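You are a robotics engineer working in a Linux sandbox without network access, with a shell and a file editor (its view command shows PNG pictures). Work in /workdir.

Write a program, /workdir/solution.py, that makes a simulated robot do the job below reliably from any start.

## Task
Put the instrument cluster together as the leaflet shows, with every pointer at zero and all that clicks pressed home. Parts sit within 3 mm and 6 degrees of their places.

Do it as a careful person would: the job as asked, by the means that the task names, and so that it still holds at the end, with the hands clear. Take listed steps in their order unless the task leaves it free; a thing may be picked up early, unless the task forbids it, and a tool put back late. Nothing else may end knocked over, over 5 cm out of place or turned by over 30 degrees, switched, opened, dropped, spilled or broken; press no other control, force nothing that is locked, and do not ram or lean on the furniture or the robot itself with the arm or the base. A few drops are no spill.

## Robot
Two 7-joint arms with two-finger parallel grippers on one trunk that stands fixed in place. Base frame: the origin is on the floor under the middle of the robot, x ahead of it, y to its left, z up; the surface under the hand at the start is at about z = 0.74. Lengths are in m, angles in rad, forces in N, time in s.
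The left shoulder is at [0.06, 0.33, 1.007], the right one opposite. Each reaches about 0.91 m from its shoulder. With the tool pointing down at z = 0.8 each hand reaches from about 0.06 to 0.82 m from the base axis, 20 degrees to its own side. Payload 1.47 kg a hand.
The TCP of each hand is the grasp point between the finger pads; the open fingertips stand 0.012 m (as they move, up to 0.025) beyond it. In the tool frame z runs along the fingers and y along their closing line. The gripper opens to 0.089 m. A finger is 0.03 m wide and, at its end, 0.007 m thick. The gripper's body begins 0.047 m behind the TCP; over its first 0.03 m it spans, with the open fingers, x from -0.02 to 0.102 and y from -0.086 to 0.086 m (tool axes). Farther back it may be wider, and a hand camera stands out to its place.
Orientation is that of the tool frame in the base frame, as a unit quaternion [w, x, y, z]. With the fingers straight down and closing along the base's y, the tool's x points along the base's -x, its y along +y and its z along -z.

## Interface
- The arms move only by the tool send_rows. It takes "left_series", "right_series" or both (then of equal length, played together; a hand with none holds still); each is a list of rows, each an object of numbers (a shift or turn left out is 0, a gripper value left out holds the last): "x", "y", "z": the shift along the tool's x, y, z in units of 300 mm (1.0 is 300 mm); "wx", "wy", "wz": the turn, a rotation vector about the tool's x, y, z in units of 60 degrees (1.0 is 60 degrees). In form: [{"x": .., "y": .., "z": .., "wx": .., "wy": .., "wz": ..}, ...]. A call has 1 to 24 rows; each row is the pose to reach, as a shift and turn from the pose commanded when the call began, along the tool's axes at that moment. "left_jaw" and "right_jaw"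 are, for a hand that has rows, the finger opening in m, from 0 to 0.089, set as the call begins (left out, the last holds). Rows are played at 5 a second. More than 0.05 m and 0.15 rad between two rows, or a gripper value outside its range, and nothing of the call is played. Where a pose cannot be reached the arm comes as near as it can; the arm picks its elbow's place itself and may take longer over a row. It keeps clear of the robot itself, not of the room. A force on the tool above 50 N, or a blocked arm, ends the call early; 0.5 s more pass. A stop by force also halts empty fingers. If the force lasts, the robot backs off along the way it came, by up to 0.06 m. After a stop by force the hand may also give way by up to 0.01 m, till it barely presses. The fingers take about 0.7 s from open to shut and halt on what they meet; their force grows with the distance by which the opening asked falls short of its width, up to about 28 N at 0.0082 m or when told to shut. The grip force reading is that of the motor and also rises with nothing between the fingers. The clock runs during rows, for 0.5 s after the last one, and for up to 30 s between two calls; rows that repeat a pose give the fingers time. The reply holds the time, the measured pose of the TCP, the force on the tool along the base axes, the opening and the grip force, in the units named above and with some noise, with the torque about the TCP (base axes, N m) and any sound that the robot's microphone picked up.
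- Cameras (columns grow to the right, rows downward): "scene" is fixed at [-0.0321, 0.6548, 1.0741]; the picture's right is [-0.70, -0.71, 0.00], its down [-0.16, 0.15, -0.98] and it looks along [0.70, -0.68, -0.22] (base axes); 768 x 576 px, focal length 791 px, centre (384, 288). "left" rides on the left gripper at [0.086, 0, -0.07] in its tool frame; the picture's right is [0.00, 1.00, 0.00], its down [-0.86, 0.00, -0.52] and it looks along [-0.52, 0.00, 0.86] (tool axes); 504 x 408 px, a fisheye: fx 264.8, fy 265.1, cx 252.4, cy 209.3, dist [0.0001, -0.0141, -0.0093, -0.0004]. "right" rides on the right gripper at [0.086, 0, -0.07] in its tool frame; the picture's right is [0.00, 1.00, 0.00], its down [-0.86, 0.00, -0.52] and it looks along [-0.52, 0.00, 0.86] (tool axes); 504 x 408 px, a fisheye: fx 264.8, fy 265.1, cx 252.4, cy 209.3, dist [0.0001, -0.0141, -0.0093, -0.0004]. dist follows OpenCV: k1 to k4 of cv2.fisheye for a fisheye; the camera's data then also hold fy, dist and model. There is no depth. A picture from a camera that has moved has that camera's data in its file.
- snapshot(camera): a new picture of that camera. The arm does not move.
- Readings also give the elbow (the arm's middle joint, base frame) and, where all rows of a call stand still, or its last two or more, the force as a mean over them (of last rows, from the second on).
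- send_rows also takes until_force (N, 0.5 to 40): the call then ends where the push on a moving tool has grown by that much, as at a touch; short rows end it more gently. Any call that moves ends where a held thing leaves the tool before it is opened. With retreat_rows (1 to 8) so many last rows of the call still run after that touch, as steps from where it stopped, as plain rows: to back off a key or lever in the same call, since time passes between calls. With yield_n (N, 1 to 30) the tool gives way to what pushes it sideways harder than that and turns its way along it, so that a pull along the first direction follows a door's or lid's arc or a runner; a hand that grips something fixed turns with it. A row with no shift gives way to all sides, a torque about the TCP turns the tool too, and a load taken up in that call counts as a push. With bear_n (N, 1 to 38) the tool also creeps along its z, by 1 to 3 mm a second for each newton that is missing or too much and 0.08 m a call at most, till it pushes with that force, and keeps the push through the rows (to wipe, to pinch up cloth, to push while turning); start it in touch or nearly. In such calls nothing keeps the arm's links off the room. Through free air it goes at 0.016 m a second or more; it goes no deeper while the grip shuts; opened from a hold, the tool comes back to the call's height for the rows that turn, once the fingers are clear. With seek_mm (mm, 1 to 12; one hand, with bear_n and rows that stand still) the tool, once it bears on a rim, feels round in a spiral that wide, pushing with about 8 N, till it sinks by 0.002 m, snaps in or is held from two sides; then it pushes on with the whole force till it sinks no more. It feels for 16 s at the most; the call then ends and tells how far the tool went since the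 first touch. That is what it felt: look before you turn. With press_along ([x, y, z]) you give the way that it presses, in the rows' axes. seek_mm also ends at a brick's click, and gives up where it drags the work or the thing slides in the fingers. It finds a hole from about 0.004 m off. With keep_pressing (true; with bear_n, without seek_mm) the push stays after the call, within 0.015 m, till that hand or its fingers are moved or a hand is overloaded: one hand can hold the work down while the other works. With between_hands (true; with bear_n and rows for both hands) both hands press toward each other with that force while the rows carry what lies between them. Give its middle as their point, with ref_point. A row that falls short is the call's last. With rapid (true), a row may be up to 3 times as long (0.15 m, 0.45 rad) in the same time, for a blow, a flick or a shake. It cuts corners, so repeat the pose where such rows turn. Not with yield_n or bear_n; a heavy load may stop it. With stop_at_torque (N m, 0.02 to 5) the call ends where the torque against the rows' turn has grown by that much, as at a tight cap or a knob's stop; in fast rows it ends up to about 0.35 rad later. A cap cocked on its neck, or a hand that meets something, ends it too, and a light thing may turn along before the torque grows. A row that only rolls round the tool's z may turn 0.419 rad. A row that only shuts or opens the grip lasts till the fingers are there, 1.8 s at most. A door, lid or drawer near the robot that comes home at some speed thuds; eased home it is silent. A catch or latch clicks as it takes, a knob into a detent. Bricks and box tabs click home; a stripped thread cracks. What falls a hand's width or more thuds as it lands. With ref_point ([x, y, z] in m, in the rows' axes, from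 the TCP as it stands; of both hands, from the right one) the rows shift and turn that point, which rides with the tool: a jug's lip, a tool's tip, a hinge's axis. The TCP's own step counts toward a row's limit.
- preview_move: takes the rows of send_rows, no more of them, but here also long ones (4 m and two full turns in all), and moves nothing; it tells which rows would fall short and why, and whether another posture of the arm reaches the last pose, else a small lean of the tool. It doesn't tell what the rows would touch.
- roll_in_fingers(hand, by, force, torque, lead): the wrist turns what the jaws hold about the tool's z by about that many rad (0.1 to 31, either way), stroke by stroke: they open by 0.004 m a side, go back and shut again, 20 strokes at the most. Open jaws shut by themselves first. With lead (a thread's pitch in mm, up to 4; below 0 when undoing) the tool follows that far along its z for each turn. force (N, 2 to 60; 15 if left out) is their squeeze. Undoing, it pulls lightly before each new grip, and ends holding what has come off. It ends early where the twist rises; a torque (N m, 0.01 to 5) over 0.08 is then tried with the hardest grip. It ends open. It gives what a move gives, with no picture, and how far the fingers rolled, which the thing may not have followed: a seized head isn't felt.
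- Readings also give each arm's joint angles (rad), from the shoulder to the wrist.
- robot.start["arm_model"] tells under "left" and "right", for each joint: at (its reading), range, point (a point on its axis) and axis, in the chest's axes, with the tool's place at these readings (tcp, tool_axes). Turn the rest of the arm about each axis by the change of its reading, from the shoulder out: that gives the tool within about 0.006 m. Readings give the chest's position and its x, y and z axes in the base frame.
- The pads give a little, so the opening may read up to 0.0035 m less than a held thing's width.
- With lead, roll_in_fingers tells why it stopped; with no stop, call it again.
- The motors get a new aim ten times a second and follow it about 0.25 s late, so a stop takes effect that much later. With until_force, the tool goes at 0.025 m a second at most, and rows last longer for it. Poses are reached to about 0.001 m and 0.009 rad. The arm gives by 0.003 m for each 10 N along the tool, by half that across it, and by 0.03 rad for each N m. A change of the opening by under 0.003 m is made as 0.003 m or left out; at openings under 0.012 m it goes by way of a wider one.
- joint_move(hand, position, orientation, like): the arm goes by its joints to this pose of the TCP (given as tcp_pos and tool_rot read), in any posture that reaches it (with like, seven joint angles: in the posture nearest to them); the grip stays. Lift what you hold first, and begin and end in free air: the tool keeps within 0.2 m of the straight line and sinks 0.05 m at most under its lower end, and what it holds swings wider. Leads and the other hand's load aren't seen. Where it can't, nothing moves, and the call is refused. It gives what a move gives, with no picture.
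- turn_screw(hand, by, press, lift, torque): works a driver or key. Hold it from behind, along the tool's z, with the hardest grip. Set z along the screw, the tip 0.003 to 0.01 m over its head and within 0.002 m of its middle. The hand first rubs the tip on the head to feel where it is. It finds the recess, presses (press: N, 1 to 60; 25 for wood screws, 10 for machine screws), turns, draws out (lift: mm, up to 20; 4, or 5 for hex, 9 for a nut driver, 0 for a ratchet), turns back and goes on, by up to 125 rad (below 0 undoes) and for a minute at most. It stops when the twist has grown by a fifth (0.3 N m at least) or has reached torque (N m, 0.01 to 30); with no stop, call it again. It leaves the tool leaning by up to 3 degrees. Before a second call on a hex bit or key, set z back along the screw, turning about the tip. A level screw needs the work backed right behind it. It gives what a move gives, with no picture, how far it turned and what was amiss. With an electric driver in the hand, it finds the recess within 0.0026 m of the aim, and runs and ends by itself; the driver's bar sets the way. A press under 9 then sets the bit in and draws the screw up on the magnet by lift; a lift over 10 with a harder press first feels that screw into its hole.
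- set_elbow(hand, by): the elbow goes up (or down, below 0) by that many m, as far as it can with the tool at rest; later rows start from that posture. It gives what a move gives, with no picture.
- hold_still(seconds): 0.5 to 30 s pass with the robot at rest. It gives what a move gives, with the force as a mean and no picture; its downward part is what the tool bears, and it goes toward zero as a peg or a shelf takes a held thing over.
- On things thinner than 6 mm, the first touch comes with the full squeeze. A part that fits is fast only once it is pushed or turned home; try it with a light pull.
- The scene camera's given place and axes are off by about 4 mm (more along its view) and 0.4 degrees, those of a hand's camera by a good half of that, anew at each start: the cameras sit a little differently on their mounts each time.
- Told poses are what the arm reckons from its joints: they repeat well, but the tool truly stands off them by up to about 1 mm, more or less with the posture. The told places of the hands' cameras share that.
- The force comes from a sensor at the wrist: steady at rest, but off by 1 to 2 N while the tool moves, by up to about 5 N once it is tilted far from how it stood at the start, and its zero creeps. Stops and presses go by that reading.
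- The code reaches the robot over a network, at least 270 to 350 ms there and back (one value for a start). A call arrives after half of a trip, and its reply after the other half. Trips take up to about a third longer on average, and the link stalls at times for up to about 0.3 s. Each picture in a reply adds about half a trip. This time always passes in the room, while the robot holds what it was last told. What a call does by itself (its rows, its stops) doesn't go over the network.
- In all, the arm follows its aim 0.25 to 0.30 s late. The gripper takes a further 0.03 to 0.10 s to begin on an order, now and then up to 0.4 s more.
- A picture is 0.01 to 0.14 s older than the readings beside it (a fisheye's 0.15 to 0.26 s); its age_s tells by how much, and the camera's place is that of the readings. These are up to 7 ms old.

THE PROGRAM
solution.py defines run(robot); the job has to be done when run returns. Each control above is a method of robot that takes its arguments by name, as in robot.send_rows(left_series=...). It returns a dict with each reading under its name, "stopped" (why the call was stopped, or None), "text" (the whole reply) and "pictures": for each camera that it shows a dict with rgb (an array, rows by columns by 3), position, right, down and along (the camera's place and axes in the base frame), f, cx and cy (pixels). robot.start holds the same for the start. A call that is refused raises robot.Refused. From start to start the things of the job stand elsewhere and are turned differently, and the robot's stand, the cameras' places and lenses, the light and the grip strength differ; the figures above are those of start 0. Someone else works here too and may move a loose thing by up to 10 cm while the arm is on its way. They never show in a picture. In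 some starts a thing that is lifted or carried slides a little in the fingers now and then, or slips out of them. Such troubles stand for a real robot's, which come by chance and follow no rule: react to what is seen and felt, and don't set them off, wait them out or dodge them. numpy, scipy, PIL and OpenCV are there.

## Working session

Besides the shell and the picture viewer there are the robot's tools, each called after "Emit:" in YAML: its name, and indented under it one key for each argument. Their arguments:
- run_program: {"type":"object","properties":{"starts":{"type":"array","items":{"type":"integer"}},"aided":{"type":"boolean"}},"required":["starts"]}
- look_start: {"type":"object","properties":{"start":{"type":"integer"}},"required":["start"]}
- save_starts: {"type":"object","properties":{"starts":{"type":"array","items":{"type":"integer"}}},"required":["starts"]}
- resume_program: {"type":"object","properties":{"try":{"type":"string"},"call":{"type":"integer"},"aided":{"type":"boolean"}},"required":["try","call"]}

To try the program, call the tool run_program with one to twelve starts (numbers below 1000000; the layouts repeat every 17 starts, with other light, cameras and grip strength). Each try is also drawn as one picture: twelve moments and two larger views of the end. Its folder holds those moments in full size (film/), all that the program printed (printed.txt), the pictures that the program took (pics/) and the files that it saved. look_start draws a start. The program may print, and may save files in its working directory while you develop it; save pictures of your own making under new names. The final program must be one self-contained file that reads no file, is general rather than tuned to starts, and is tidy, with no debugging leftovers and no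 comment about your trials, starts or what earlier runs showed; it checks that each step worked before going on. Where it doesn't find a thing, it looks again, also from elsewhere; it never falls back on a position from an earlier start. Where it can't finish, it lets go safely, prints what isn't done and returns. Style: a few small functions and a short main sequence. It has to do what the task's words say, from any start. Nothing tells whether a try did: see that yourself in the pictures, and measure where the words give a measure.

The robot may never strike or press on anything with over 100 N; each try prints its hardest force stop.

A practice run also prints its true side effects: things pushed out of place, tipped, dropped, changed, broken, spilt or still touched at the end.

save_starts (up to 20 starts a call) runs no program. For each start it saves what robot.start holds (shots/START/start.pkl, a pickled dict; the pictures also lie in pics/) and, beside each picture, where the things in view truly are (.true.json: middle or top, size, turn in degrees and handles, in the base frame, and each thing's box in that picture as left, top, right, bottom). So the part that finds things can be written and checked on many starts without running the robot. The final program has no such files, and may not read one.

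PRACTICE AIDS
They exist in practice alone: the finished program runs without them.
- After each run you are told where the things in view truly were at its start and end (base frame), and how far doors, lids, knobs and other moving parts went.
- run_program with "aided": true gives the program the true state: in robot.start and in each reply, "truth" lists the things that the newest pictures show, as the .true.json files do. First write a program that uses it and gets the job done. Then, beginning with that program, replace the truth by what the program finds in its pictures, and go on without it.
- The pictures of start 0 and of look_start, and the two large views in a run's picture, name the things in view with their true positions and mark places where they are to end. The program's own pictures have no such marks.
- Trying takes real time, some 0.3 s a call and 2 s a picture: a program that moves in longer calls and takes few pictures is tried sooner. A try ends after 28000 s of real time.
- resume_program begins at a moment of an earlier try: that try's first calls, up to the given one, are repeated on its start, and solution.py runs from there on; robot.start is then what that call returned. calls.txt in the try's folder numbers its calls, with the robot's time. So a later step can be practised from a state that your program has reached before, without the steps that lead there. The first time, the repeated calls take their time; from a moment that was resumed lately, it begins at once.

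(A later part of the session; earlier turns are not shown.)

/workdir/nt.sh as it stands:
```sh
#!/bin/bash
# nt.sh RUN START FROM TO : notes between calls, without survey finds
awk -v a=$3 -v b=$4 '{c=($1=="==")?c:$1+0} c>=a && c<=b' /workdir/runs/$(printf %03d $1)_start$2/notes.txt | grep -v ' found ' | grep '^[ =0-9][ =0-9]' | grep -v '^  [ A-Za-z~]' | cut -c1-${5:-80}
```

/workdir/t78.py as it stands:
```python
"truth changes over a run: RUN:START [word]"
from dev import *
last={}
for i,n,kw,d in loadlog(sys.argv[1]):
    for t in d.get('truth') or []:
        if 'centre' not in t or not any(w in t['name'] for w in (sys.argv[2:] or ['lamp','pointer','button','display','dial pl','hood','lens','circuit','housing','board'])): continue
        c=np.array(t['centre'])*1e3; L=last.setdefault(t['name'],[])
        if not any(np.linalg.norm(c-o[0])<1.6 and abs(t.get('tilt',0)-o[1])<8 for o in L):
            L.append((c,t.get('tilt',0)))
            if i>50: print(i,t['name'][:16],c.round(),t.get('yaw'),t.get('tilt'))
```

```bash
cd /workdir; sed -n 200,400p src/50_handling.py; cat src/55_lens.py
```

```text
    It is held at the fingers' edge, beside the needle; where that fails, anyhow, to lay it elsewhere.
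    """
    width, length = 2 * part.shape.solids[-(part.shape is BUTTON)].r / MM, -2 * part.shape.middle[2] / MM
    hands, leans = bench.hands, (0, -15, 15, -25, 25)
    if part.inverted:
        foot, yaws = shift(z=4 - length) @ turn(x=180), range(0, 360, 30) if part.shape is BUTTON else (90, 270)
        tipping = grips(hands, width, foot, 3, yaws, offsets=[-12], cost=ROUGH)
        moving = grips(hands, width, foot, 3, (0, 180), leans, (0, -10, 10), ROUGH + 10)
    else:
        flat = turn(z=-np.degrees(np.arctan2(part.pose[2, 0], part.pose[2, 1]))) @ turn(x=-90)
        tipping = grips(hands, width, flat, 4, [90], offsets=[-9 if part.shape is BUTTON else -12], cost=ROUGH)
        moving = grips(hands, length, shift(z=-length / 2) @ flat, 3.5, (0, 180), leans, (0, -10, 10), ROUGH + 10)
    return [plan._replace(tip=70) for plan in tipping] + moving


def hand_over(bench, part):
    """Passes a part from the left hand, which holds its foot, to the right one, which takes it from above."""
    left, right = bench.hands
    meeting = bench.fitted(HOUSING)[0].middle * (1, 1, 0) + (0.03, 0.165, bench.level + 0.1)
    left.go(hand_at(meeting, 90, -60) @ pose(-inv(left.grip)[:3, 3]))
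    plans = display_top_grips([right]) if part.shape is DISPLAY else lamp_top_grips([right], (90, 270))
    plan, views = min(plans, key=lambda plan: (part.pose @ plan.grip)[1, 0]), []
    for side in (-35, 35):
        right.go(part.pose @ plan.grip @ shift(0, side, -42), jaw=plan.opening)
        views.append(right.look())
    spread, holder = (2, 2, 2, *[3 if part.shape is DISPLAY else FIXED] * 3), Part(gripper_shape(left.width), left.pose)
    T, quality = max((match_around(views, part.shape, part.pose @ flip, spread, [holder])
                      for flip in part.shape.flips[:2]), key=lambda fit: fit[1])
    note('hand-over', part.shape.name, quality, inv(part.pose) @ T)
    if quality < 0.48:
        right.move(right.aim @ shift(z=-40))
        raise Trouble(f'the {part.shape.name} has turned in the fingers')
    plan = min(plans, key=lambda plan: (T @ plan.grip)[1, 0])
    part.pose = T
    right.move(T @ plan.grip @ shift(z=-24))
    if right.lower(T @ plan.grip, 8, force=3) < -3 or not right.take(part, plan.grip, plan.width):
        right.move(T @ plan.grip @ shift(z=-50))
        raise Trouble('the hands did not meet')
    right.origin = pose((*meeting[:2], bench.level + 4.5 * MM)) @ turn(z=heading(T))
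    left.release(60, 9)
    return bench.use(right)


def take_upright(bench, shape, plans_for, place=None):
    """Takes a small part so that it hangs upright in a hand; returns the hand and the plan by which it was picked."""
    find(bench, shape)
    parts = [part for part in bench.loose if part.shape is shape]
    part = next((part for part in parts if bench.best(part, plans_for(bench, part))), parts[0])
    for _ in range(6):
        hand, plan = pick(bench, part, plans_for, place if part.upright or shape in HOLLOW else None)
        if not plan.rough:
            return hand if part.upright else hand_over(bench, part), plan
        set_down(bench, hand, plans_for, plan.tip)
    raise Trouble(f'the {shape.name} could not be stood up')


def sound(hand, home, rim, view, aside):
    """A touch aside mm beside the hole, rim mm over the load's place, tells how deep it is in the fingers.

    The picture leaves that open: it only tells the line of sight on which the load lies.
    """
    error = np.inf
    for side in (aside, -aside):
        if error > 2.3:
            error = min(error, hand.lower(home @ shift(z=rim) @ hand.grip @ shift(y=side), 3, 5, 1.5))
            note('touch', hand.load.shape.name, error, hand.pose)
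    if error < -4.8:
        raise Trouble(f'something is in the way of the {hand.load.shape.name}')
    sight = apply(inv(view.camera) @ view.tool @ inv(hand.grip), hand.load.shape.middle) @ hand.mount[:3, :3].T
    hand.grip = hand.grip @ shift(*(sight / sight[2] * error))


def sink(hand, goal, start):
    """Lowers the load toward a tool pose, going on after a mere brush; returns how far over it it stands (mm)."""
    before, over = np.inf, -hand.lower(goal, start, 3)
    while 1.9 < over < before - 0.6:
        hand.move(shift(z=-3) @ goal, step=2, until_force=2)
        before, over = over, (hand.pose - goal)[2, 3] / MM
        note('on', '', before, inv(goal) @ hand.pose)
    return over


def feel_in(hand, home, rim):
    """Lowers the load from rim mm over its place; where it stands up early, the likeliest spot left is tried next."""
    shape, snaps, spots = hand.load.shape, hand.snaps, grid(*[np.arange(-3, 3.01, 0.1)] * 2)
    inside, play = (2, 0.9) if shape.big else (3, 0.4)
    chance, over = (1 + (spots ** 2).sum(2) / MM ** 2) ** -3, rim
    for _ in range(24):
        spot = spots.reshape(-1, 3)[cv2.GaussianBlur(chance, (0, 0), 7.5 * play).argmax()]
        over = sink(hand, home @ pose(spot) @ hand.grip, over + 1.5)
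        note('over', '', over, inv(home) @ hand.load.pose)
        if over < -1.5 and hand.snaps == snaps and not shape.big:
            break
        if over < inside or hand.snaps > snaps:
            return
        off = np.linalg.norm((spots - (inv(home) @ hand.load.pose)[:3, 3])[..., :2], axis=2) / MM
        chance *= 1 - 0.85 * np.exp(-(off / (1.25 * play)) ** 2)
        if shape in (LONG, SHORT):
            # A hub has a funnel: the farther it is off the spindle, the higher it stands.
            chance *= 0.03 + np.exp(-((np.minimum(inside + off, rim) - over) / 1.3) ** 2)
        if shape.big:
            hand.measure_load(hand.look(), SLIDE)
    raise Trouble(f'the {shape.name} did not go in')


def bring(bench, hand, plate, place, over, rim, spread, aside=4.0):
    """Measures a small load from over mm above its place on a plate and sets it in; returns the pose it is to have."""
    hand.go(plate.pose @ place @ shift(z=over) @ hand.grip)
    view = hand.look()
    hand.measure_load(view, spread)
    home = remeasure(bench, [view], plate, hidden_by=[hand.load]) @ place
    sound(hand, home, rim, view, aside)
    feel_in(hand, home, rim)
    return home


def touch(hand, top, opening=0, beyond=5):
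    """Feels with the fingertips for a surface at this tool pose; returns how much higher it is (mm)."""
    hand.go(top @ shift(z=-16), jaw=opening)
    height = -hand.lower(top, 9, beyond)
    note('top', '', height, top)
    return height


def press_home(hand, snaps):
    """Presses from a touch, harder if need be, until so many clicks have been heard in all; tells whether they were."""
    for force in (22, 32):
        if hand.snaps < snaps:
            hand.press(force)
    hand.release(40, 16 - hand.width)
    return hand.snaps >= snaps


def click_home(bench, hand, part, top, opening):
    """Presses a small part that stands loose on its place till it clicks, by a hand that can stand upright over it."""
    yaw = heading(inv(part.pose) @ hand.aim @ DOWN)
    plan = bench.best(part, [Plan(presser, tips_on((0, 0, top * MM), yaw + more, opening), 0, opening, cost + more / 30)
                             for presser, cost in ((hand, 0), (bench.other(hand), 20)) for more in range(0, 360, 90)])
    if plan is None:
        raise Trouble(f'the {part.shape.name} cannot be pressed')
    if plan.hand is not hand:
        hand = bench.use(plan.hand)
        part.pose = locate(bench.look_around(hand, part.pose @ plan.grip), part.shape, part.pose, FLAT)[0]
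    snaps = hand.snaps + 1
    if not (-3.5 < touch(hand, part.pose @ plan.grip, opening) < 3.5 and press_home(hand, snaps)):
        raise Trouble(f'the {part.shape.name} did not click')
    return hand


def tips_on(point, yaw, opening=0):
    """An upright tool pose with the fingertips on a point."""
    return hand_at(point, yaw) @ shift(z=-tip_length(opening))


def remeasure(bench, views, part, hidden_by=()):
    """Measures a part of the cluster as the hand that is to work on it sees it."""
    others = [other for other in bench.fixed if other is not part and other.shape not in (BOARD, LENS)] + [*hidden_by]
    T, share = locate(views, AS_FITTED.get(part.shape, part.shape), part.pose, (2, 2, 1, FIXED, FIXED, 1), WIDE, others)
    note('remeasure', part.shape.name, share, inv(part.pose) @ T)
    if share < 0.25:
        raise Trouble(f'the {part.shape.name} is not where it was')
    part.pose = T
    return T


def find(bench, shape):
    """A loose part of this shape; looks again and from elsewhere, and at last under the dial plate."""
    for stage in range(4):
        parts = [part for part in bench.loose if part.shape is shape]
        if parts:
            return parts[0]
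        if stage == 2:
            shift_dial(bench)
        if stage < 3:
            bench.survey(thorough=stage > 0)
    raise Trouble(f'no {shape.name} is to be seen')


def dial_grips(bench, part):
    block, leans = shift(0, 36, 6), (0, -10, 10, -20, 20)
    return (grips(bench.hands, 28, block, 4, (90, 270), leans, (0, -5, 5), play=12)
            + grips(bench.hands, 14, block, 3, (0, 180), leans, cost=5, play=10))


def shift_dial(bench, hemmed=None):
    """Moves the loose dial plate to a free place, off a part that it hems in or may hide; tells whether it did."""
    for dial in [part for part in bench.loose if part.shape is DIAL]:
        def near(T):
            return DIAL.gap(apply(inv(T), [(hemmed or dial).middle])) < 30
        places = [pose(spot) @ turn(z=yaw + more) @ DIAL.rests[0] for yaw, size in ((90, (115, 265)), (0, (265, 115)))
                  for spot in bench.room(dial, size)[::4] for more in (0, 180)] if near(dial.pose) else []
        for place in places:
            if not near(place) and bench.best(dial, dial_grips(bench, dial), place):
                lay(pick(bench, dial, dial_grips, place)[0], place)
                return True
    return False


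# ---------------------------------------------------------------- the lens

CORNERS = (shift(-134, -58), shift(134, 58))
DIAGONAL = unit(np.array([134.0, 58, 0]))


class Cradle:
    """The lens is wider than the fingers open: each hand cradles one of two opposite corners between its fingers."""

    def __init__(self, bench, places):
        self.hands, tips = bench.hands, tip_length(24)
        left = [turn(z=45) @ shift(12, 0, -depth) @ turn(y=-lean) @ DOWN @ turn(z=180) @ shift(-15, 0, 0.9 - tips)
                for lean, depth in ((20, 5), (26, 4.5), (31, 3))]
        right = [turn(z=225) @ shift(12) @ turn(y=lean) @ DOWN @ shift(15, 0, 8 - tips) for lean in (0, 9, 18)]
        self.holds = []
        for hand, corner, holds in zip(self.hands, CORNERS, (left, right)):
            easy = [hold for hold in holds if min(hand.arm.spare(T @ corner @ hold) for T in places) > 0.02]
            self.holds.append(easy[0] if easy else holds[-1])

    def around(self, lens, x, y):
        """The tool poses that stand this far (mm) outside the corners of a lens."""
        return [lens @ corner @ shift(sign * x, sign * y) @ hold
                for corner, sign, hold in zip(CORNERS, (-1, 1), self.holds)]

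    def move(self, stations, step, **options):
        """Moves both hands together through pairs of poses; tells whether they got there."""
        path = [[hand.aim for hand in self.hands]]
        for goals in stations:
            starts = path[-1]
            count = int(max(apart(start, goal)[0] for start, goal in zip(starts, goals)) / step) + 1
            path += [[blend(start, goal, (k + 1) / count) for start, goal in zip(starts, goals)] for k in range(count)]
        path = path[1:] + path[-1:]
        for first in range(0, len(path), 24):
            paths = list(zip(*path[first:first + 24]))
            reply = self.hands[0].robot.send_rows(**{hand.side + '_series': hand.rows(rows)
                                                     for hand, rows in zip(self.hands, paths)}, **options)
            if not all([hand.arrive(reply, rows[-1]) for hand, rows in zip(self.hands, paths)]):
                return False
        return True

    def held(self):
        """The pose of the lens between the hands, and how far they stand outside its corners (mm)."""
        return between(*(hand.pose @ inv(hold) for hand, hold in zip(self.hands, self.holds)))

    def squeeze(self):
        return (self.hands[1].force - self.hands[0].force) @ self.held()[0][:3, :3] @ DIAGONAL / 2

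    def feel_height(self, lens):
        """Stretched out so far, the left hand feels for the kit board beside the lens to make sure of its height."""
        left, beside = self.hands[0], self.around(lens @ shift(25, -32), 0, 0)[0]
        clearance = apply(beside, gripper_shape(24).hull)[:, 2].min() - (lens[2, 3] - 20 * MM)
        error = touch(left, pose((0, 0, -clearance)) @ beside, 24) * -beside[2, 2]
        left.move(left.aim @ shift(z=-45))
        if abs(error) < 6:
            self.holds[0] = shift(z=error) @ self.holds[0]

    def take(self, lens):
        """Lays the fingers against the long sides first, which turns the lens a little, and then against its ends."""
        turned = lens @ turn(z=-1.8)
        if not self.move([self.around(lens, 7, 7)], 5, until_force=4):
            raise Trouble('the fingers met something at the lens')
        self.move([self.around(turned, 5, 0)], 1.5, until_force=4)
        self.move([self.around(turned, -5, 0)], 0.7, until_force=2)
        for _ in range(6):
            self.carry(self.held()[0], 1)
            if self.squeeze() > 2.8:
                return
        raise Trouble('the lens is not between the hands')

    def carry(self, goal, step, **options):
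        """Carries the lens in short stretches, and keeps the squeeze at about 5 N."""
        for stretches in range(int(apart(self.held()[0], goal)[0] / 60) + 1, 0, -1):
            (lens, gap), squeeze = self.held(), self.squeeze()
            note('carry', '%.1f' % gap, squeeze, lens)
            if abs(gap) > 3.5:
                raise Trouble('the lens is not between the hands')
            gap += np.clip((squeeze - 5) / 3, -1, 1)
            self.move([self.around(blend(lens, goal, 1 / stretches), *gap * DIAGONAL[:2])], step, **options)

    def shake(self, lens, radius):
        """Pushes the lens, which lies loose on the hood, round in a circle so that it drops over the hood's edge."""
        circle = [lens @ shift(radius * np.cos(a), radius * np.sin(a)) for a in np.radians(range(0, 541, 45))]
        self.move([self.around(lens, 7, 7)], 4, until_force=6)
        self.move([self.around(T, 1.5, 1.5) for T in (lens, *circle, lens)], 1.7, until_force=8)

    def leave(self):
        lens = self.held()[0]
        self.move([self.around(lens, 8, 8), self.around(lens, 8, 8), self.around(shift(z=55) @ lens, 8, 8)], 6)

    def come(self, lens):
        for hand, goal in zip(self.hands[::-1], self.around(shift(z=30) @ lens, 7, 7)[::-1]):
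            hand.go(goal, jaw=24)


def between(a, b):
    """The pose of a lens with its cradled corners at two poses, and how far these lie outside them (mm)."""
    way = (b - a)[:3, 3]
    yaw = np.degrees(np.arctan2(way[1], way[0]) - np.arctan2(DIAGONAL[1], DIAGONAL[0]))
    return pose((a + b)[:3, 3] / 2) @ turn(z=yaw), np.linalg.norm(way) / 2 / MM - np.hypot(134, 58)


def lens_place(bench):
    """Where the lens belongs, each hand measuring the hood for its own corner."""
    hood, corners = bench.fitted(HOOD)[0], []
    for hand, corner in zip(bench.hands, CORNERS):
        views = bench.overlook(hand, hood.pose @ shift(-50 * hand.arm.sense))
        corners.append(remeasure(bench, views, hood) @ shift(z=2) @ corner)
    return between(*corners)[0]


def lay_lens(bench):
    lens, home = find(bench, LENS), lens_place(bench)
    bench.inspect(bench.overlook(bench.right, lens.pose @ shift(40)), lens)
    cradle = Cradle(bench, [lens.pose, home])
    cradle.feel_height(lens.pose)
    cradle.come(lens.pose)
    cradle.take(lens.pose)
    start = cradle.held()[0]
    for goal, step in ((shift(z=15) @ start, 3), (pose((0, 0, (home - start)[2, 3] + 25 * MM)) @ start, 8),
                       (home @ shift(z=25), 12), (home @ shift(z=18), 3), (home @ shift(z=14), 2)):
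        cradle.carry(goal, step)
    if cradle.squeeze() < 1.5:
        raise Trouble('the lens slipped')
    cradle.carry(home @ shift(z=-1), 1.5, until_force=2)
    note('lens', 'down', 0, inv(home) @ cradle.held()[0])
    if (cradle.held()[0] - home)[2, 3] > 4.5 * MM:
        cradle.shake(home @ shift(z=8), 4)
    cradle.leave()
    lens.pose = home
    bench.fix(lens)


def click_lens(bench):
    """Presses the lens home once it is felt to have dropped onto its catches."""
    lens, right = bench.fitted(LENS)[0].pose, bench.right
    for radius in (4.5, 6, 7):
        height = touch(bench.use(right), lens @ tips_on((0, 0, 0), 270))
        if height < -3:
            raise Trouble('the lens is not on the hood')
        if height < 4.3:
            break
        right.move(right.aim @ shift(z=-40))
        cradle = Cradle(bench, [lens])
        cradle.come(lens @ shift(z=8))
        cradle.shake(lens @ shift(z=8), radius)
        cradle.leave()
    else:
        raise Trouble('the lens does not drop over the hood')
    snaps = right.snaps + 2
    for x in (-100, 100, None):
        if press_home(right, snaps):
            return
        if x is not None:
            touch(right, lens @ tips_on((x * MM, 0, 0), 270))
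    raise Trouble('the lens did not click twice')
```

```bash
cd /workdir; cat src/60_steps.py; cat final.py; cat dev.py | head -150
```

```text
# ---------------------------------------------------------------- the steps

def sight_kit(bench, hand, places):
    """Looks from these places till the housing and the circuit board are seen; returns them and the picture."""
    for x, y, z in places:
        bench.use(hand).go(hand.lookout(x, y, z), jaw=89)
        view = hand.look()
        hand.white = view.white()
        if hand.white is not None:
            calibrate(hand, [view], [])
            parts = [part for shape in (HOUSING, CIRCUIT) for part in bench.search([view], shape)[:1]]
            if len(parts) == 2:
                line_up(view, *parts)
                return parts, view
    raise Trouble('the housing and the circuit board are not to be seen')


def line_up(view, housing, circuit):
    """The fingers may hide the housing's ends; unless the picture is against it, they are in line with the board's."""
    (T, quality), (_, before) = (match([view], HOUSING, housing.pose @ shift(x), FLAT)
                                 for x in ((inv(housing.pose) @ circuit.pose)[0, 3] / MM, 0))
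    if quality > before - 0.08:
        housing.pose = T


def get_ready(bench):
    """Finds the housing and the circuit board, and with them how each camera sits on its hand."""
    bench.fixed = []
    (housing, _), _ = sight_kit(bench, bench.left, [(x, y, 1.04) for x in (0.62, 0.52, 0.72) for y in (0, 0.15, -0.1)])
    x, y, _ = housing.middle
    for hand in bench.hands:
        (housing, circuit), view = sight_kit(bench, hand, [(x + 0.1, y + j, 0.99) for j in (0, 0.04, -0.04)])
        hand.go(hand_at((x + 0.057, y + 0.02 * hand.arm.sense, 0.9), 70 * hand.arm.sense))
        share = calibrate(hand, [view, hand.look()], [housing, circuit])
        note('calibrated', hand.side, share, inv(CAMERA) @ hand.mount)
        if share < 0.6:
            raise Trouble('the cameras could not be checked')
        hand.level = housing.pose[2, 3] - 30 * MM
    housing.pose = housing.pose @ turn(z=180 * (housing.pose[0, 1] < 0))
    bench.fixed, bench.level = [housing, Part(BOARD, housing.pose)], bench.right.level
    bench.survey(thorough=False)


def lay_in(bench, shape, plans_for, height, rim):
    """Lays a big part on its place, height mm over the housing's rim, and again if it does not lie right."""
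    part, housing = find(bench, shape), bench.fitted(HOUSING)[0]
    home = housing.pose @ shift(z=height)
    if not part.overlaps(housing, 0.2):
        plan = bench.best(part, plans_for(bench, part), home) or plans_for(bench, part)[0]
        home = remeasure(bench, bench.look_around(plan.hand, home @ plan.grip), housing) @ shift(z=height)
    for _ in range(3):
        hand, _ = pick(bench, part, plans_for, home)
        hand.move(hand.raised(hand.aim))
        for over in (48, rim + 8):
            hand.measure_load(hand.look(), SLIDE)
            hand.go(home @ shift(z=over) @ hand.grip)
        hand.measure_load(hand.look(), SLIDE)
        feel_in(hand, home, rim)
        hand.release(60, 8)
        if lies_right(bench.overlook(hand, home), part, home, housing):
            part.pose = level(part.pose)
            return bench.fix(part)
    raise Trouble(f'the {shape.name} does not lie right')


def lies_right(views, part, home, housing):
    shape = AS_FITTED.get(part.shape, part.shape)
    part.pose, share = max((locate(views, shape, home @ flip, (2, 2, 2, 1, 1, 1), WIDE, [housing])
                            for flip in shape.flips), key=lambda fit: fit[1])
    note('lies', shape.name, share, inv(home) @ part.pose)
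    return share > 0.35 and np.less(apart(home, part.pose), (3.5, 3)).all() and tilt(part.pose) < 1.5


def circuit_grips(bench, part):
    return [plan for x, y in SPINDLES[:2]
            for plan in grips(bench.hands[::-1], 29, shift(x, y, 5), 3.8, (90, 270), (0, -8, 8, -14, 14), play=12)]


def fit_circuit(bench):
    lay_in(bench, CIRCUIT, circuit_grips, -20.5, 22.1)


def plug_in(bench, shape, plans_for, place, yaws, top):
    """Puts a lamp or the display into the circuit board and clicks it home."""
    circuit = bench.fitted(CIRCUIT)[0]
    hand, _ = take_upright(bench, shape, plans_for, circuit.pose @ shift(*place))
    part = hand.load
    part.pose = circuit.pose @ shift(*place, 2)
    plan = bench.best(part, [Plan(hand, turn(z=yaw) @ hand.grip, 0, hand.width, 0) for yaw in yaws])
    if plan is None:
        raise Trouble(f'there is no way in for the {shape.name}')
    hand.grip, snaps = plan.grip, hand.snaps
    spread = (0.5, 0.1, 0.5, FIXED, FIXED, 3 if shape is DISPLAY else FIXED)
    home = bring(bench, hand, circuit, shift(*place), 42, 4.5, spread, np.copysign(5, -place[1] * hand.grip[1, 1]))
    hand.press(19)
    note('pressed', shape.name, hand.snaps - snaps, inv(home) @ part.pose)
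    hand.release(25)
    part.pose = home
    if hand.snaps == snaps:
        click_home(bench, hand, part, top, 7.5)
    bench.fix(part)


def fit_display(bench):
    plug_in(bench, DISPLAY, display_grips, SLOT, [0], 15)


def fit_lamp(bench):
    plug_in(bench, LAMP, lamp_grips, SOCKETS[len(bench.fitted(LAMP))], range(0, 360, 10), 9)


def fit_dial(bench):
    lay_in(bench, DIAL, dial_grips, -1.3, 33)


def pointer_grips(bench, part):
    """The left hand sets the pointers; one that it cannot take as it stands is laid elsewhere."""
    if not part.upright:
        return righting_grips(bench, part)
    width, hub = 2 * part.shape.solids[0].r / MM, shift(z=-4)
    return (grips([bench.left], width, hub, 3, (0, 180), (0, -8, 8))
            + grips(bench.hands, width, hub, 3, (0, 20, 160, 180, 200, 340), (0, -15, 15), (0, -10, 10), ROUGH))


def needle_angle(hand, part, home):
    """Measures a pointer on its spindle: by how many degrees its needle is turned from zero (endless if unseen)."""
    view, angles = hand.look(), np.arange(-40, 40.1, 0.5)
    hub = locate([view], part.shape, home, (1, 1, 0.5, FIXED, FIXED, 8))[0][:3, 3]
    needle = grid(part.shape.solids[1].high[0] / MM * np.linspace(0.7, 0.95, 8), np.zeros(1))[0] - (0, 0, 5 * MM)
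    fan = np.array([apply(inv(view.camera) @ pose(hub, home[:3, :3]) @ turn(z=angle), needle) for angle in angles])
    red = sample(view.tint[..., 0], view.project(fan)).mean(1)
    red -= np.median(red)
    if red.max() < 0.1:
        return np.inf
    angle = np.average(angles, weights=(red - red.max() / 2).clip(0))
    part.pose = pose(hub, home[:3, :3]) @ turn(z=angle)
    note('needle', part.shape.name, red.max(), inv(home) @ part.pose)
    return angle


def set_to_zero(part, plan, home, snaps):
    """Lets go of a pointer that stands loose on its spindle, and turns it till its needle is seen at zero."""
    hand = plan.hand
    for attempt in range(6):
        hand.release(22)
        angle = needle_angle(hand, part, home @ shift(z=1))
        if abs(angle) < 2 + 0.4 * attempt or hand.snaps > snaps:
            return
        if angle == np.inf:
            raise Trouble('the pointer is not on its spindle')
        hand.lower(part.pose @ plan.grip, 8, force=4)
        if hand.take(part, plan.grip, plan.width):
            hand.move(part.pose @ turn(z=-angle) @ inv(part.pose) @ hand.aim)
    raise Trouble('the pointer does not stay at zero')


def fit_pointer(bench):
    count, dial = len(bench.fitted(LONG) + bench.fitted(SHORT)), bench.fitted(DIAL)[0]
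    spindle = shift(*SPINDLES[count], 11.3) @ turn(z=ZERO)
    hand, plan = take_upright(bench, LONG if count < 2 else SHORT, pointer_grips, dial.pose @ spindle)
    part, snaps = hand.load, hand.snaps
    home = bring(bench, hand, dial, spindle, 35.5, 5.5, (1.5, 0.3, 0.5, FIXED, FIXED, 1.5))
    set_to_zero(part, plan, home, snaps)
    if hand.snaps == snaps:
        hand = click_home(bench, hand, part, -1, 0)
    hand.move(hand.aim, jaw=30)
    bench.fix(part)
    if abs(needle_angle(hand, part, pose(part.pose[:3, 3], home[:3, :3]))) > 6:
        print('Not done: a pointer is fast, but is not seen at zero.')


def hood_grips(bench, part):
    """The hood is the same both ways round; it is taken by the wall that is to be in front."""
    part.pose = part.pose @ turn(z=180 * (part.pose[0, 1] < 0))
    return [plan for x in (0, -25, 25) for plan in
            grips(bench.hands[::-1], 7, shift(x, -51.5, -6), 6, (0, 180), (0, -10, 10), cost=abs(x) / 5, play=14)]


def fit_hood(bench):
    lay_in(bench, HOOD, hood_grips, 18.2, 6)


def button_grips(bench, part):
    if not part.upright:
        return righting_grips(bench, part)
    return grips(bench.hands, 11, shift(z=-5), 3, range(0, 360, 20), (0, -12, -24), (0, -8, 8))


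def fit_button(bench):
    hand, _ = take_upright(bench, BUTTON, button_grips)
    part, dial = hand.load, bench.fitted(DIAL)[0]
    part.pose = dial.pose @ shift(*STEM, 36.8)
    plan = bench.best(part, [Plan(hand, turn(z=yaw) @ hand.grip, 0, 20, abs(yaw) / 90) for yaw in range(-180, 180, 20)])
    if plan is None:
        raise Trouble('the stem is out of reach')
    hand.grip, snaps = plan.grip, hand.snaps
    home = bring(bench, hand, dial, shift(*STEM, 36.8), 35, 7, (1.5, 0.3, 0.5, FIXED, FIXED, FIXED))
    if hand.snaps == snaps:
        hand.press(15)
    hand.release(25)
    part.pose = home
    if hand.snaps == snaps:
        click_home(bench, hand, part, 0, 0)
    bench.fix(part)


def rise(bench, hand):
    hand.move(hand.raised(hand.aim))


def unload(bench, hand):
    if hand.load:
        part = hand.load
        set_down(bench, bench.use(hand))
        bench.laid.append(part)


def let_go(bench):
    """Lays down what the hands hold, and parks them; what else is loose has to be looked for anew."""
    bench.laid = []
    for action, hand in product((rise, unload, unload, Bench.use), bench.hands):
        try:
            action(bench, hand)
        except Exception as trouble:
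            print(f'{hand.side} hand: {trouble}')
    bench.loose = []


def carry_out(bench, name, step):
    """Tries a step a few times, letting go safely whenever it goes wrong; tells whether it worked."""
    for _ in range(ATTEMPTS):
        try:
            step(bench)
            return True
        except Exception as trouble:
            note(__import__('traceback').format_exc()[-700:] * (not isinstance(trouble, Trouble)), 'ERR', 0, DOWN)
            print(f'{name}: {trouble}')
            let_go(bench)
    return False


ATTEMPTS = 6
STEPS = [('camera check', get_ready), ('circuit board', fit_circuit), ('display', fit_display),
         *[('lamp', fit_lamp)] * 4, ('dial plate', fit_dial), *[('pointer', fit_pointer)] * 4,
         ('hood', fit_hood), ('lens', lay_lens), ('catches of the lens', click_lens), ('button', fit_button)]


def run(robot):
    bench = Bench(robot)
    for number, (name, step) in enumerate(STEPS):
        if not carry_out(bench, name, step):
            print('Not done:', ', '.join(name for name, _ in STEPS[number:]))
            return
    let_go(bench)
    print('All parts are fitted.')
"src/*.py without the development notes -> solution.py"
import glob,re,sys
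text=''.join(open(f).read() for f in sorted(glob.glob('/workdir/src/*.py')))
text=re.sub(r'(?m)^ *note\(.*\)\n','',text)
text=re.sub(r'(?m) +$','',text)
for a,b in [("    height = -hand.lower(top, 9, beyond)\n    return height\n","    return -hand.lower(top, 9, beyond)\n"),
            ("        share = calibrate(hand, [view, hand.look()], [housing, circuit])\n        if share < 0.6:\n",
             "        if calibrate(hand, [view, hand.look()], [housing, circuit]) < 0.6:\n")]:
    assert text.count(a)==1,a
    text=text.replace(a,b)
assert 'note(' not in text
compile(text,'solution.py','exec')
open(sys.argv[1] if sys.argv[1:] else '/workdir/solution.py','w').write(text)
"""offline helpers: exec the sources, rebuild views from logs"""
import glob,sys,types
import numpy as np
from PIL import Image
import geo
from geo import loadlog,withrgb,rundir
from sheet import tile
np.set_printoptions(suppress=True,precision=3,linewidth=200)
for _f in sorted(glob.glob('/workdir/src/*.py')): exec(compile(open(_f).read(),_f,'exec'))
def note(*a): pass
class FakeHand:
    def __init__(s,side): s.side=side; s.mount=CAMERA; s.width=88.9; s.white=None
def toldpose(d,c):
    w,x,y,z=d[c+'_tool_rot']; return pose(d[c+'_tcp_pos'],Rotation.from_quat([x,y,z,w]).as_matrix())
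def views_of(n,hands=None):
    hands=hands or {c:FakeHand(c) for c in('left','right')}; out=[]
    for i,name,kw,d in loadlog(n):
        for c in hands:
            if c+'_grip_width' in d: hands[c].width=d[c+'_grip_width']*1e3; hands[c].pose=toldpose(d,c)
            if c in d['pictures'] and 'file' in d['pictures'][c]:
                v=View(withrgb(d['pictures'][c]),hands[c]); v.call=i; v.side=c; v.truth=d.get('truth'); out.append(v)
    return out,hands
def at(x,y,z,yaw=-90): return pose((x,y,z))@turn(z=yaw)
def show(T): return np.r_[T[:3,3]*1e3,heading(T),np.degrees(np.arccos(np.clip(T[2,2],-1,1)))].round(2)
def overlay(v,items,k=3,crop=None,gamma=0.75):
    im=cv2.resize((255*(v.rgb/255)**gamma).astype(np.uint8),None,fx=k,fy=k,interpolation=cv2.INTER_CUBIC); px=[]
    for j,(shape,T) in enumerate(items):
        C=inv(v.camera)@T; E=shape.edges(inv(C)[:3,3]); P=apply(C,E[:,:3]); ok=v.shows(P)
        for u,o in zip(v.project(P),ok):
            cv2.circle(im,(int((u[0]+.5)*k),int((u[1]+.5)*k)),1,[(255,0,0),(255,255,0),(0,255,255),(255,0,255)][j%4] if o else (90,90,255),-1)
        px.append(v.project(P).mean(0))
    if crop:
        im=np.pad(im,((crop,crop),(crop,crop),(0,0))); c=np.clip((px[0]*k).astype(int),0,[504*k,408*k])+crop; im=im[c[1]-crop//2:c[1]+crop//2,c[0]-crop//2:c[0]+crop//2]
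    return np.ascontiguousarray(im[::-1,::-1])
import pickle
def survey(n):
    d=glob.glob('/workdir/runs/01[67]_start%d'%n)[0]; f=open(d+'/log.pkl','rb'); hands={c:FakeHand(c) for c in('left','right')}; V=[]; truth={}
    while True:
        try: i,name,kw,r=pickle.load(f)
        except EOFError: break
        for t in r.get('truth') or []: truth[(t['name'],tuple(t['centre']))]=t
        for c in hands:
            if c+'_grip_width' in r: hands[c].pose=toldpose(r,c)
            if c in r['pictures']:
                p=dict(r['pictures'][c]); p['rgb']=np.array(Image.open(d+'/lp/'+p['key']).convert('RGB')); v=View(p,hands[c]); v.call=i; v.side=c; V.append(v)
    return V,hands,list(truth.values())
def named(truth,word): return [t for t in truth if word in t['name']]
def zoomed(v,P,size=40,px=200):
    g=(np.arange(px)+.5)*size/px-size/2
    W=np.array(P)+np.stack(np.broadcast_arrays(-g[:,None],-g[None,:],0),-1)*MM
    return np.clip(sample(v.rgb,v.project(apply(inv(v.camera),W)),cv2.INTER_CUBIC),0,255).astype(np.uint8)
def best_view(V,P):
    def cost(v):
        c=apply(inv(v.camera),np.array([P])); return np.linalg.norm(c)/max(unit(c)[0,2],.1)+(0 if v.shows(c)[0] else 9)
    return min(V,key=cost)

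def off(A,B):
    D=inv(A)@B; return np.r_[D[:3,3]*1e3,np.degrees(rotvec(D))].round(2)
def truepose(t,shape):
    return pose(t['centre'])@turn(z=t['yaw'])@pose(-shape.middle)
def _ready(n):
    "survey views of a layout with calibrated, white balanced hands"
    V,hands,T=survey(n); V=[v for v in V if v.call>0]; H=truepose(named(T,'housing')[0],HOUSING)
    for c,h in hands.items():
        W=[v for v in V if v.side==c]; h.white=W[-2].white(); P=[Part(HOUSING,H),Part(CIRCUIT,H@shift(0,150,-16.4))]; h.share=calibrate(h,W[-2:],P); h.housing=P[0].pose; h.circuit=P[1].pose
    return V,hands,T,H

def ready(n):
    import os
    V,hands,T=survey(n); V=[v for v in V if v.call>0]; T=[t for t in T if 'yaw' in t]; H=truepose(named(T,'housing')[0],HOUSING); f='/workdir/v/cal%d.pkl'%n
    if not os.path.exists(f):
        _,h2,_,_=_ready(n); pickle.dump({c:h.__dict__ for c,h in h2.items()},open(f,'wb'))
    for c,d in pickle.load(open(f,'rb')).items(): hands[c].__dict__.update(d)
    return V,hands,T,H
def patchview(v,shape,T,size=None,px=240,extra=()):
    "a zoomed view with the outline of the painted shape"
    c=apply(inv(v.camera)@T,shape.middle); half=size or shape.radius/MM+6
    across=unit(np.cross((0,1,0),c)); F=pose(c,np.transpose([-across,-np.cross(unit(c),across),unit(c)])); st=np.linspace(-half,half,px); P=apply(F,grid(st,st))
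    im=np.clip(255*(np.maximum(sample(v.rgb,v.project(P),cv2.INTER_CUBIC),0)/255)**.8,0,255).astype(np.uint8)
    for k,(sh,W) in enumerate([(shape,T),*extra]):
        I=inv(W)@v.camera; d,paint=sh.cast(I[:3,3],unit(P)@I[:3,:3].T)
        e=(paint!=np.roll(paint,1,0))|(paint!=np.roll(paint,1,1)); im[e]=[(255,0,0),(255,255,0),(0,255,255)][k%3]
    return im
def label(im,t): cv2.putText(im,str(t),(2,12),0,.42,(255,255,0),1); return im

def live(n):
    "views of a full run by call, with the hands calibrated as in that run"
    V,hands=views_of(n); V={v.call:v for v in V if v.call>0}
    for l in open(rundir(n)+'/notes.txt'):
        w=l.split()
        if w[1:2]==['calibrated']:
            h=hands[w[2]]; x=list(map(float,w[4:])); h.mount=CAMERA@nudge(x); h.white=V[max(c for c in V if c<int(w[0]))].white()
    return V,hands
def sheet_of(ims,cols,name='v/a.png'):
    h,w=ims[0].shape[:2]; out=np.zeros((h*((len(ims)-1)//cols+1),w*cols,3),np.uint8)
    for k,im in enumerate(ims): out[k//cols*h:k//cols*h+h,k%cols*w:k%cols*w+w]=im
    Image.fromarray(out).save(name)
```

```bash
cd /workdir; ./nt.sh 38 104 585 700 | cut -c1-150; cat t98.py; cat t51.py; grep -h "remeasure *housing" runs/038_*/notes.txt | head -70
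```

```text
587 needle short pointer 0.58 0.1 0 0 0 0 0
== hood (call 587, cpu 246)
587 plan right 1.25 494.4 -387.1 783.6 100.4 179.5
596 remeasure housing 0.87 -1.6 0.2 0.6 0 0 0
596 plan right 1.25 494.4 -387.1 783.6 100.4 179.5
602 inspect hood 0.79 544.8 -377.5 769.6 -79.5 0.7
602 plan right 1.25 494.2 -386.7 783.5 100.5 179.3
606 still hood 0.66 0 0.3 0.3 0 0 -0.1
611  ERR 0.00 0 0 0 0 180 0
611 !! hood: the hood slipped
== hood (call 615, cpu 248)
643 plan right 1.25 493.6 -386.8 783.8 100.2 179.5
651 remeasure housing 0.87 -0.4 0 0.6 0 0 0.1
651 plan right 1.25 493.6 -386.8 783.8 100.2 179.5
657 inspect hood 0.77 544.2 -377.4 769.6 -79.7 0.6
657 plan right 1.25 493.6 -386.5 783.5 100.3 179.4
661 still hood 0.71 0.2 0.5 0.6 0 0 0
668 in hand hood 1.00 -0.1 -0.1 0.8 -0.5 0.4 0
671 in hand hood 0.89 0 0 0.1 0 0 0
673 in hand hood 0.97 0 0.1 -0.2 0.2 0 0
677 on  3.50 0.3 0.2 -3.4 -0.1 0 -0.3
677 over  3.40 -0.6 0.2 3.5 0.1 0 0.3
678 in hand hood 0.96 0.1 -0.2 0 -0.4 -0.1 0.1
682 on  2.92 -0.1 0.3 -2.7 0.3 -0.1 0.4
682 over  2.72 0.8 0.1 2.5 -0.3 -0.1 -0.4
683 in hand hood 1.00 0 -0.2 0 -0.6 -0.2 0
687 on  2.55 0.3 0.3 -2.6 -0.4 -0.1 0
687 over  2.55 -0.3 0.2 2.9 0.4 -0.1 0
688 in hand hood 0.97 0 -0.1 0.6 -0.3 -0.2 0
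691 over  1.76 0.1 -0.1 1.7 -0.1 -0.3 -0.2
699 lies hood 0.78 -0.8 -0.2 0.1 -0.1 -2 -0.3
699 plan right 1.25 500.9 -25.7 810.3 90.1 178
from dev import *
import time
def bench_of(run,H):
    V,hands=live(run); B=Bench.__new__(Bench); B.fixed=[Part(HOUSING,H),Part(BOARD,H)]; B.loose=[]; B.phantoms=[]; B.snags=[]; B.level=.748
    for h in hands.values(): h.level=.748
    B.left,B.right=B.hands=hands['left'],hands['right']
    return V,B
def housing_of(run):
    for i,n,kw,d in loadlog(run):
        for t in d.get('truth') or []:
            if 'housing' in t['name']: return at(*t['centre'][:2],.778,t['yaw'])
if __name__=='__main__':
    V,B=bench_of('36:0',housing_of('36:0'))
    W=[V[c] for c in V if 146<=c<=176]
    for sh in (LONG,SHORT):
        print(sh.name,[show(p.pose) for p in B.search(W,sh)])
    for run in ('34:103','34:38','34:56'):
        H=housing_of(run); V,B=bench_of(run,H); c0=[int(l.split()[3].strip(',')) for l in open(rundir(run)+'/notes.txt') if l.startswith('== hood')][0]
        W=[V[c] for c in V if c>c0][:2]; B.fixed.append(Part(DIAL,H@shift(z=-1.3)))
        for sh in (LONG,SHORT):
            print(run,sh.name,[off(H,p.pose) for p in B.search(W,sh,area=((H@shift(z=0))[:3,3],150))], sorted([round(s,2) for v in W for s,_ in B.candidates(v,sh,B.things(),(H[:3,3],150))])[::-1][:5])
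    Image.fromarray(W[0].rgb.astype(np.uint8)[::-1,::-1]).resize((1008,816)).save('v/a.png')
from dev import *
def pics(run,calls,crop=None):
    V,hands=live(run)
    return [label(cv2.resize(np.clip(255*(V[c].rgb/255)**.8,0,255).astype(np.uint8)[::-1,::-1],None,fx=1.3,fy=1.3,interpolation=cv2.INTER_CUBIC),'%s %d'%(run,c)) for c in calls]
if __name__=='__main__':
    ims=[]
    for a in sys.argv[1:]:
        r,c=a.split('/'); ims+=pics(r,list(map(int,c.split(','))))
    sheet_of(ims,min(3,len(ims)))
 58 remeasure housing 0.77 -0.5 -1.2 -0.2 0 0 0
406 remeasure housing 0.74 -2.3 -0.1 0.2 0 0 0
596 remeasure housing 0.87 -1.6 0.2 0.6 0 0 0
651 remeasure housing 0.87 -0.4 0 0.6 0 0 0.1
 58 remeasure housing 0.90 0.2 -0.4 -0.2 0 0 0.1
425 remeasure housing 0.91 -0.8 -0.8 0.2 0 0 0
622 remeasure housing 0.90 0.1 0.5 0 0 0 -0.1
 54 remeasure housing 0.84 0.1 -1 0.1 0 0 0.1
400 remeasure housing 0.92 0.4 -0.5 0 0 0 0
584 remeasure housing 0.95 -0.9 0.8 0.6 0 0 -0.1
 58 remeasure housing 0.87 -0.4 -0.3 0.1 0 0 0.1
419 remeasure housing 0.78 0 0.5 0.2 0 0 -0.2
638 remeasure housing 0.95 0.1 0.1 -0.5 0 0 0.1
 58 remeasure housing 0.83 -0.4 -0.4 0 0 0 0.1
387 remeasure housing 0.89 -0.7 0.1 -0.2 0 0 -0.3
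577 remeasure housing 0.92 0.7 -0.7 0.7 0 0 0.3
 56 remeasure housing 0.94 0.2 -0.6 -0.2 0 0 0.1
391 remeasure housing 0.89 -0.3 -0.9 -0.2 0 0 -0.1
575 remeasure housing 0.79 1.4 0.8 0.1 0 0 -0.1
 56 remeasure housing 0.76 0.4 -0.6 -0.8 0 0 -0.1
421 remeasure housing 0.94 -0.1 0.5 0.4 0 0 0
628 remeasure housing 0.83 -0.4 -0.7 0.2 0 0 -0.2
822 remeasure housing 0.86 1.1 -0.2 0.2 0 0 0
875 remeasure housing 0.80 -1.1 -0.3 -0.3 0 0 0.1
 58 remeasure housing 0.80 0.2 -0.6 -0.1 0 0 0.1
449 remeasure housing 0.99 -0.2 0.3 0.1 0 0 0.1
634 remeasure housing 0.90 0 -0.2 0.3 0 0 -0.3
 54 remeasure housing 0.82 -0.3 -0.8 0.2 0 0 0
397 remeasure housing 0.89 0.2 -0.3 0 0 0 0
583 remeasure housing 0.95 -0.5 0.3 0.7 0 0 0
 58 remeasure housing 0.91 -0.2 0.1 0.3 0 0 0
411 remeasure housing 0.91 -1.4 -1.4 0 0 0 0
599 remeasure housing 0.92 1.5 1.8 0.1 0 0 0
 60 remeasure housing 0.71 0.1 -0.2 0.4 0 0 0.1
391 remeasure housing 0.97 -0.8 0 0.2 0 0 -0.1
622 remeasure housing 0.94 0.7 -0.3 0.3 0 0 -0.1
 58 remeasure housing 0.91 0.3 -0.4 -0.3 0 0 0
626 remeasure housing 0.95 -1.1 0.6 0.1 0 0 -0.1
842 remeasure housing 0.92 0.6 -0.6 0.6 0 0 0
```

```bash
cd /workdir; export OMP_NUM_THREADS=1; python3 t78.py 38:104 housing dial hood | head -60; python3 t51.py 38:104/594,596,404,406,697,699
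```

```text
154 blue dial lamp [581. 307. 774.] -27.0 92
155 blue dial lamp [581. 307. 852.] -28.0 92
156 blue dial lamp [513. 201. 852.] -2.0 92
157 blue dial lamp [514. 200. 793.] -4.0 92
158 blue dial lamp [514. 201. 754.] -4.0 92
173 blue dial lamp [516. 201. 754.] 10.0 90
174 blue dial lamp [515. 199. 754.] 6.0 90
176 blue dial lamp [514. 200. 774.] 5.0 90
177 blue dial lamp [514. 199. 854.] 5.0 90
178 blue dial lamp [583. 131. 882.] 56.0 30
179 blue dial lamp [583. 131. 853.] 56.0 30
195 blue dial lamp [580.  -9. 854.] -170.0 1
196 blue dial lamp [580.  -9. 805.] -170.0 1
198 blue dial lamp [577.  -6. 773.] -170.0 1
199 blue dial lamp [577.  -6. 771.] -171.0 1
200 blue dial lamp [577.  -6. 767.] -171.0 1
201 blue dial lamp [581. -10. 772.] -171.0 1
202 blue dial lamp [580. -11. 769.] -171.0 1
203 blue dial lamp [580. -10. 764.] -170.0 1
223 blue dial lamp [427. 248. 767.] -124.0 90
224 blue dial lamp [426. 248. 855.] -124.0 90
225 blue dial lamp [517. 200. 855.] 44.0 90
226 blue dial lamp [516. 199. 794.] 45.0 90
243 blue dial lamp [518. 198. 754.] 42.0 90
245 blue dial lamp [519. 199. 775.] 47.0 90
264 blue dial lamp [580. -52. 855.] -22.0 1
265 blue dial lamp [580. -53. 807.] -22.0 1
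267 blue dial lamp [577. -57. 774.] -21.0 2
268 blue dial lamp [578. -57. 771.] -21.0 2
269 blue dial lamp [576. -56. 767.] -21.0 2
270 blue dial lamp [579. -53. 772.] -21.0 1
271 blue dial lamp [581. -52. 769.] -21.0 1
272 blue dial lamp [580. -52. 764.] -21.0 1
294 blue dial lamp [482.  54. 775.] -37.0 90
295 blue dial lamp [482.  54. 854.] -37.0 90
297 blue dial lamp [584. 131. 884.] 111.0 30
299 blue dial lamp [581. 131. 852.] 111.0 30
314 blue dial lamp [522.  48. 854.] -12.0 1
315 blue dial lamp [522.  48. 805.] -12.0 1
317 blue dial lamp [526.  53. 775.] -12.0 1
318 blue dial lamp [526.  53. 771.] -12.0 1
319 blue dial lamp [526.  53. 767.] -12.0 1
320 blue dial lamp [525.  48. 772.] -12.0 1
321 blue dial lamp [524.  48. 768.] -12.0 1
322 blue dial lamp [524.  48. 764.] -12.0 1
344 blue dial lamp [484. 155. 774.] -113.0 90
345 blue dial lamp [483. 155. 853.] -114.0 91
346 blue dial lamp [505. 206. 853.] 84.0 90
347 blue dial lamp [506. 206. 794.] 84.0 90
348 blue dial lamp [506. 206. 754.] 84.0 90
366 blue dial lamp [507. 206. 774.] 86.0 90
367 blue dial lamp [507. 206. 853.] 86.0 90
381 blue dial lamp [582. 130. 851.] 74.0 30
385 blue dial lamp [ 525. -111.  853.] 57.0 0
386 blue dial lamp [ 525. -110.  804.] 57.0 0
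388 blue dial lamp [ 529. -112.  774.] 57.0 0
389 blue dial lamp [ 529. -112.  771.] 57.0 0
390 blue dial lamp [ 529. -112.  767.] 57.0 0
391 blue dial lamp [ 524. -111.  771.] 57.0 0
392 blue dial lamp [ 524. -110.  769.] 57.0 0
```

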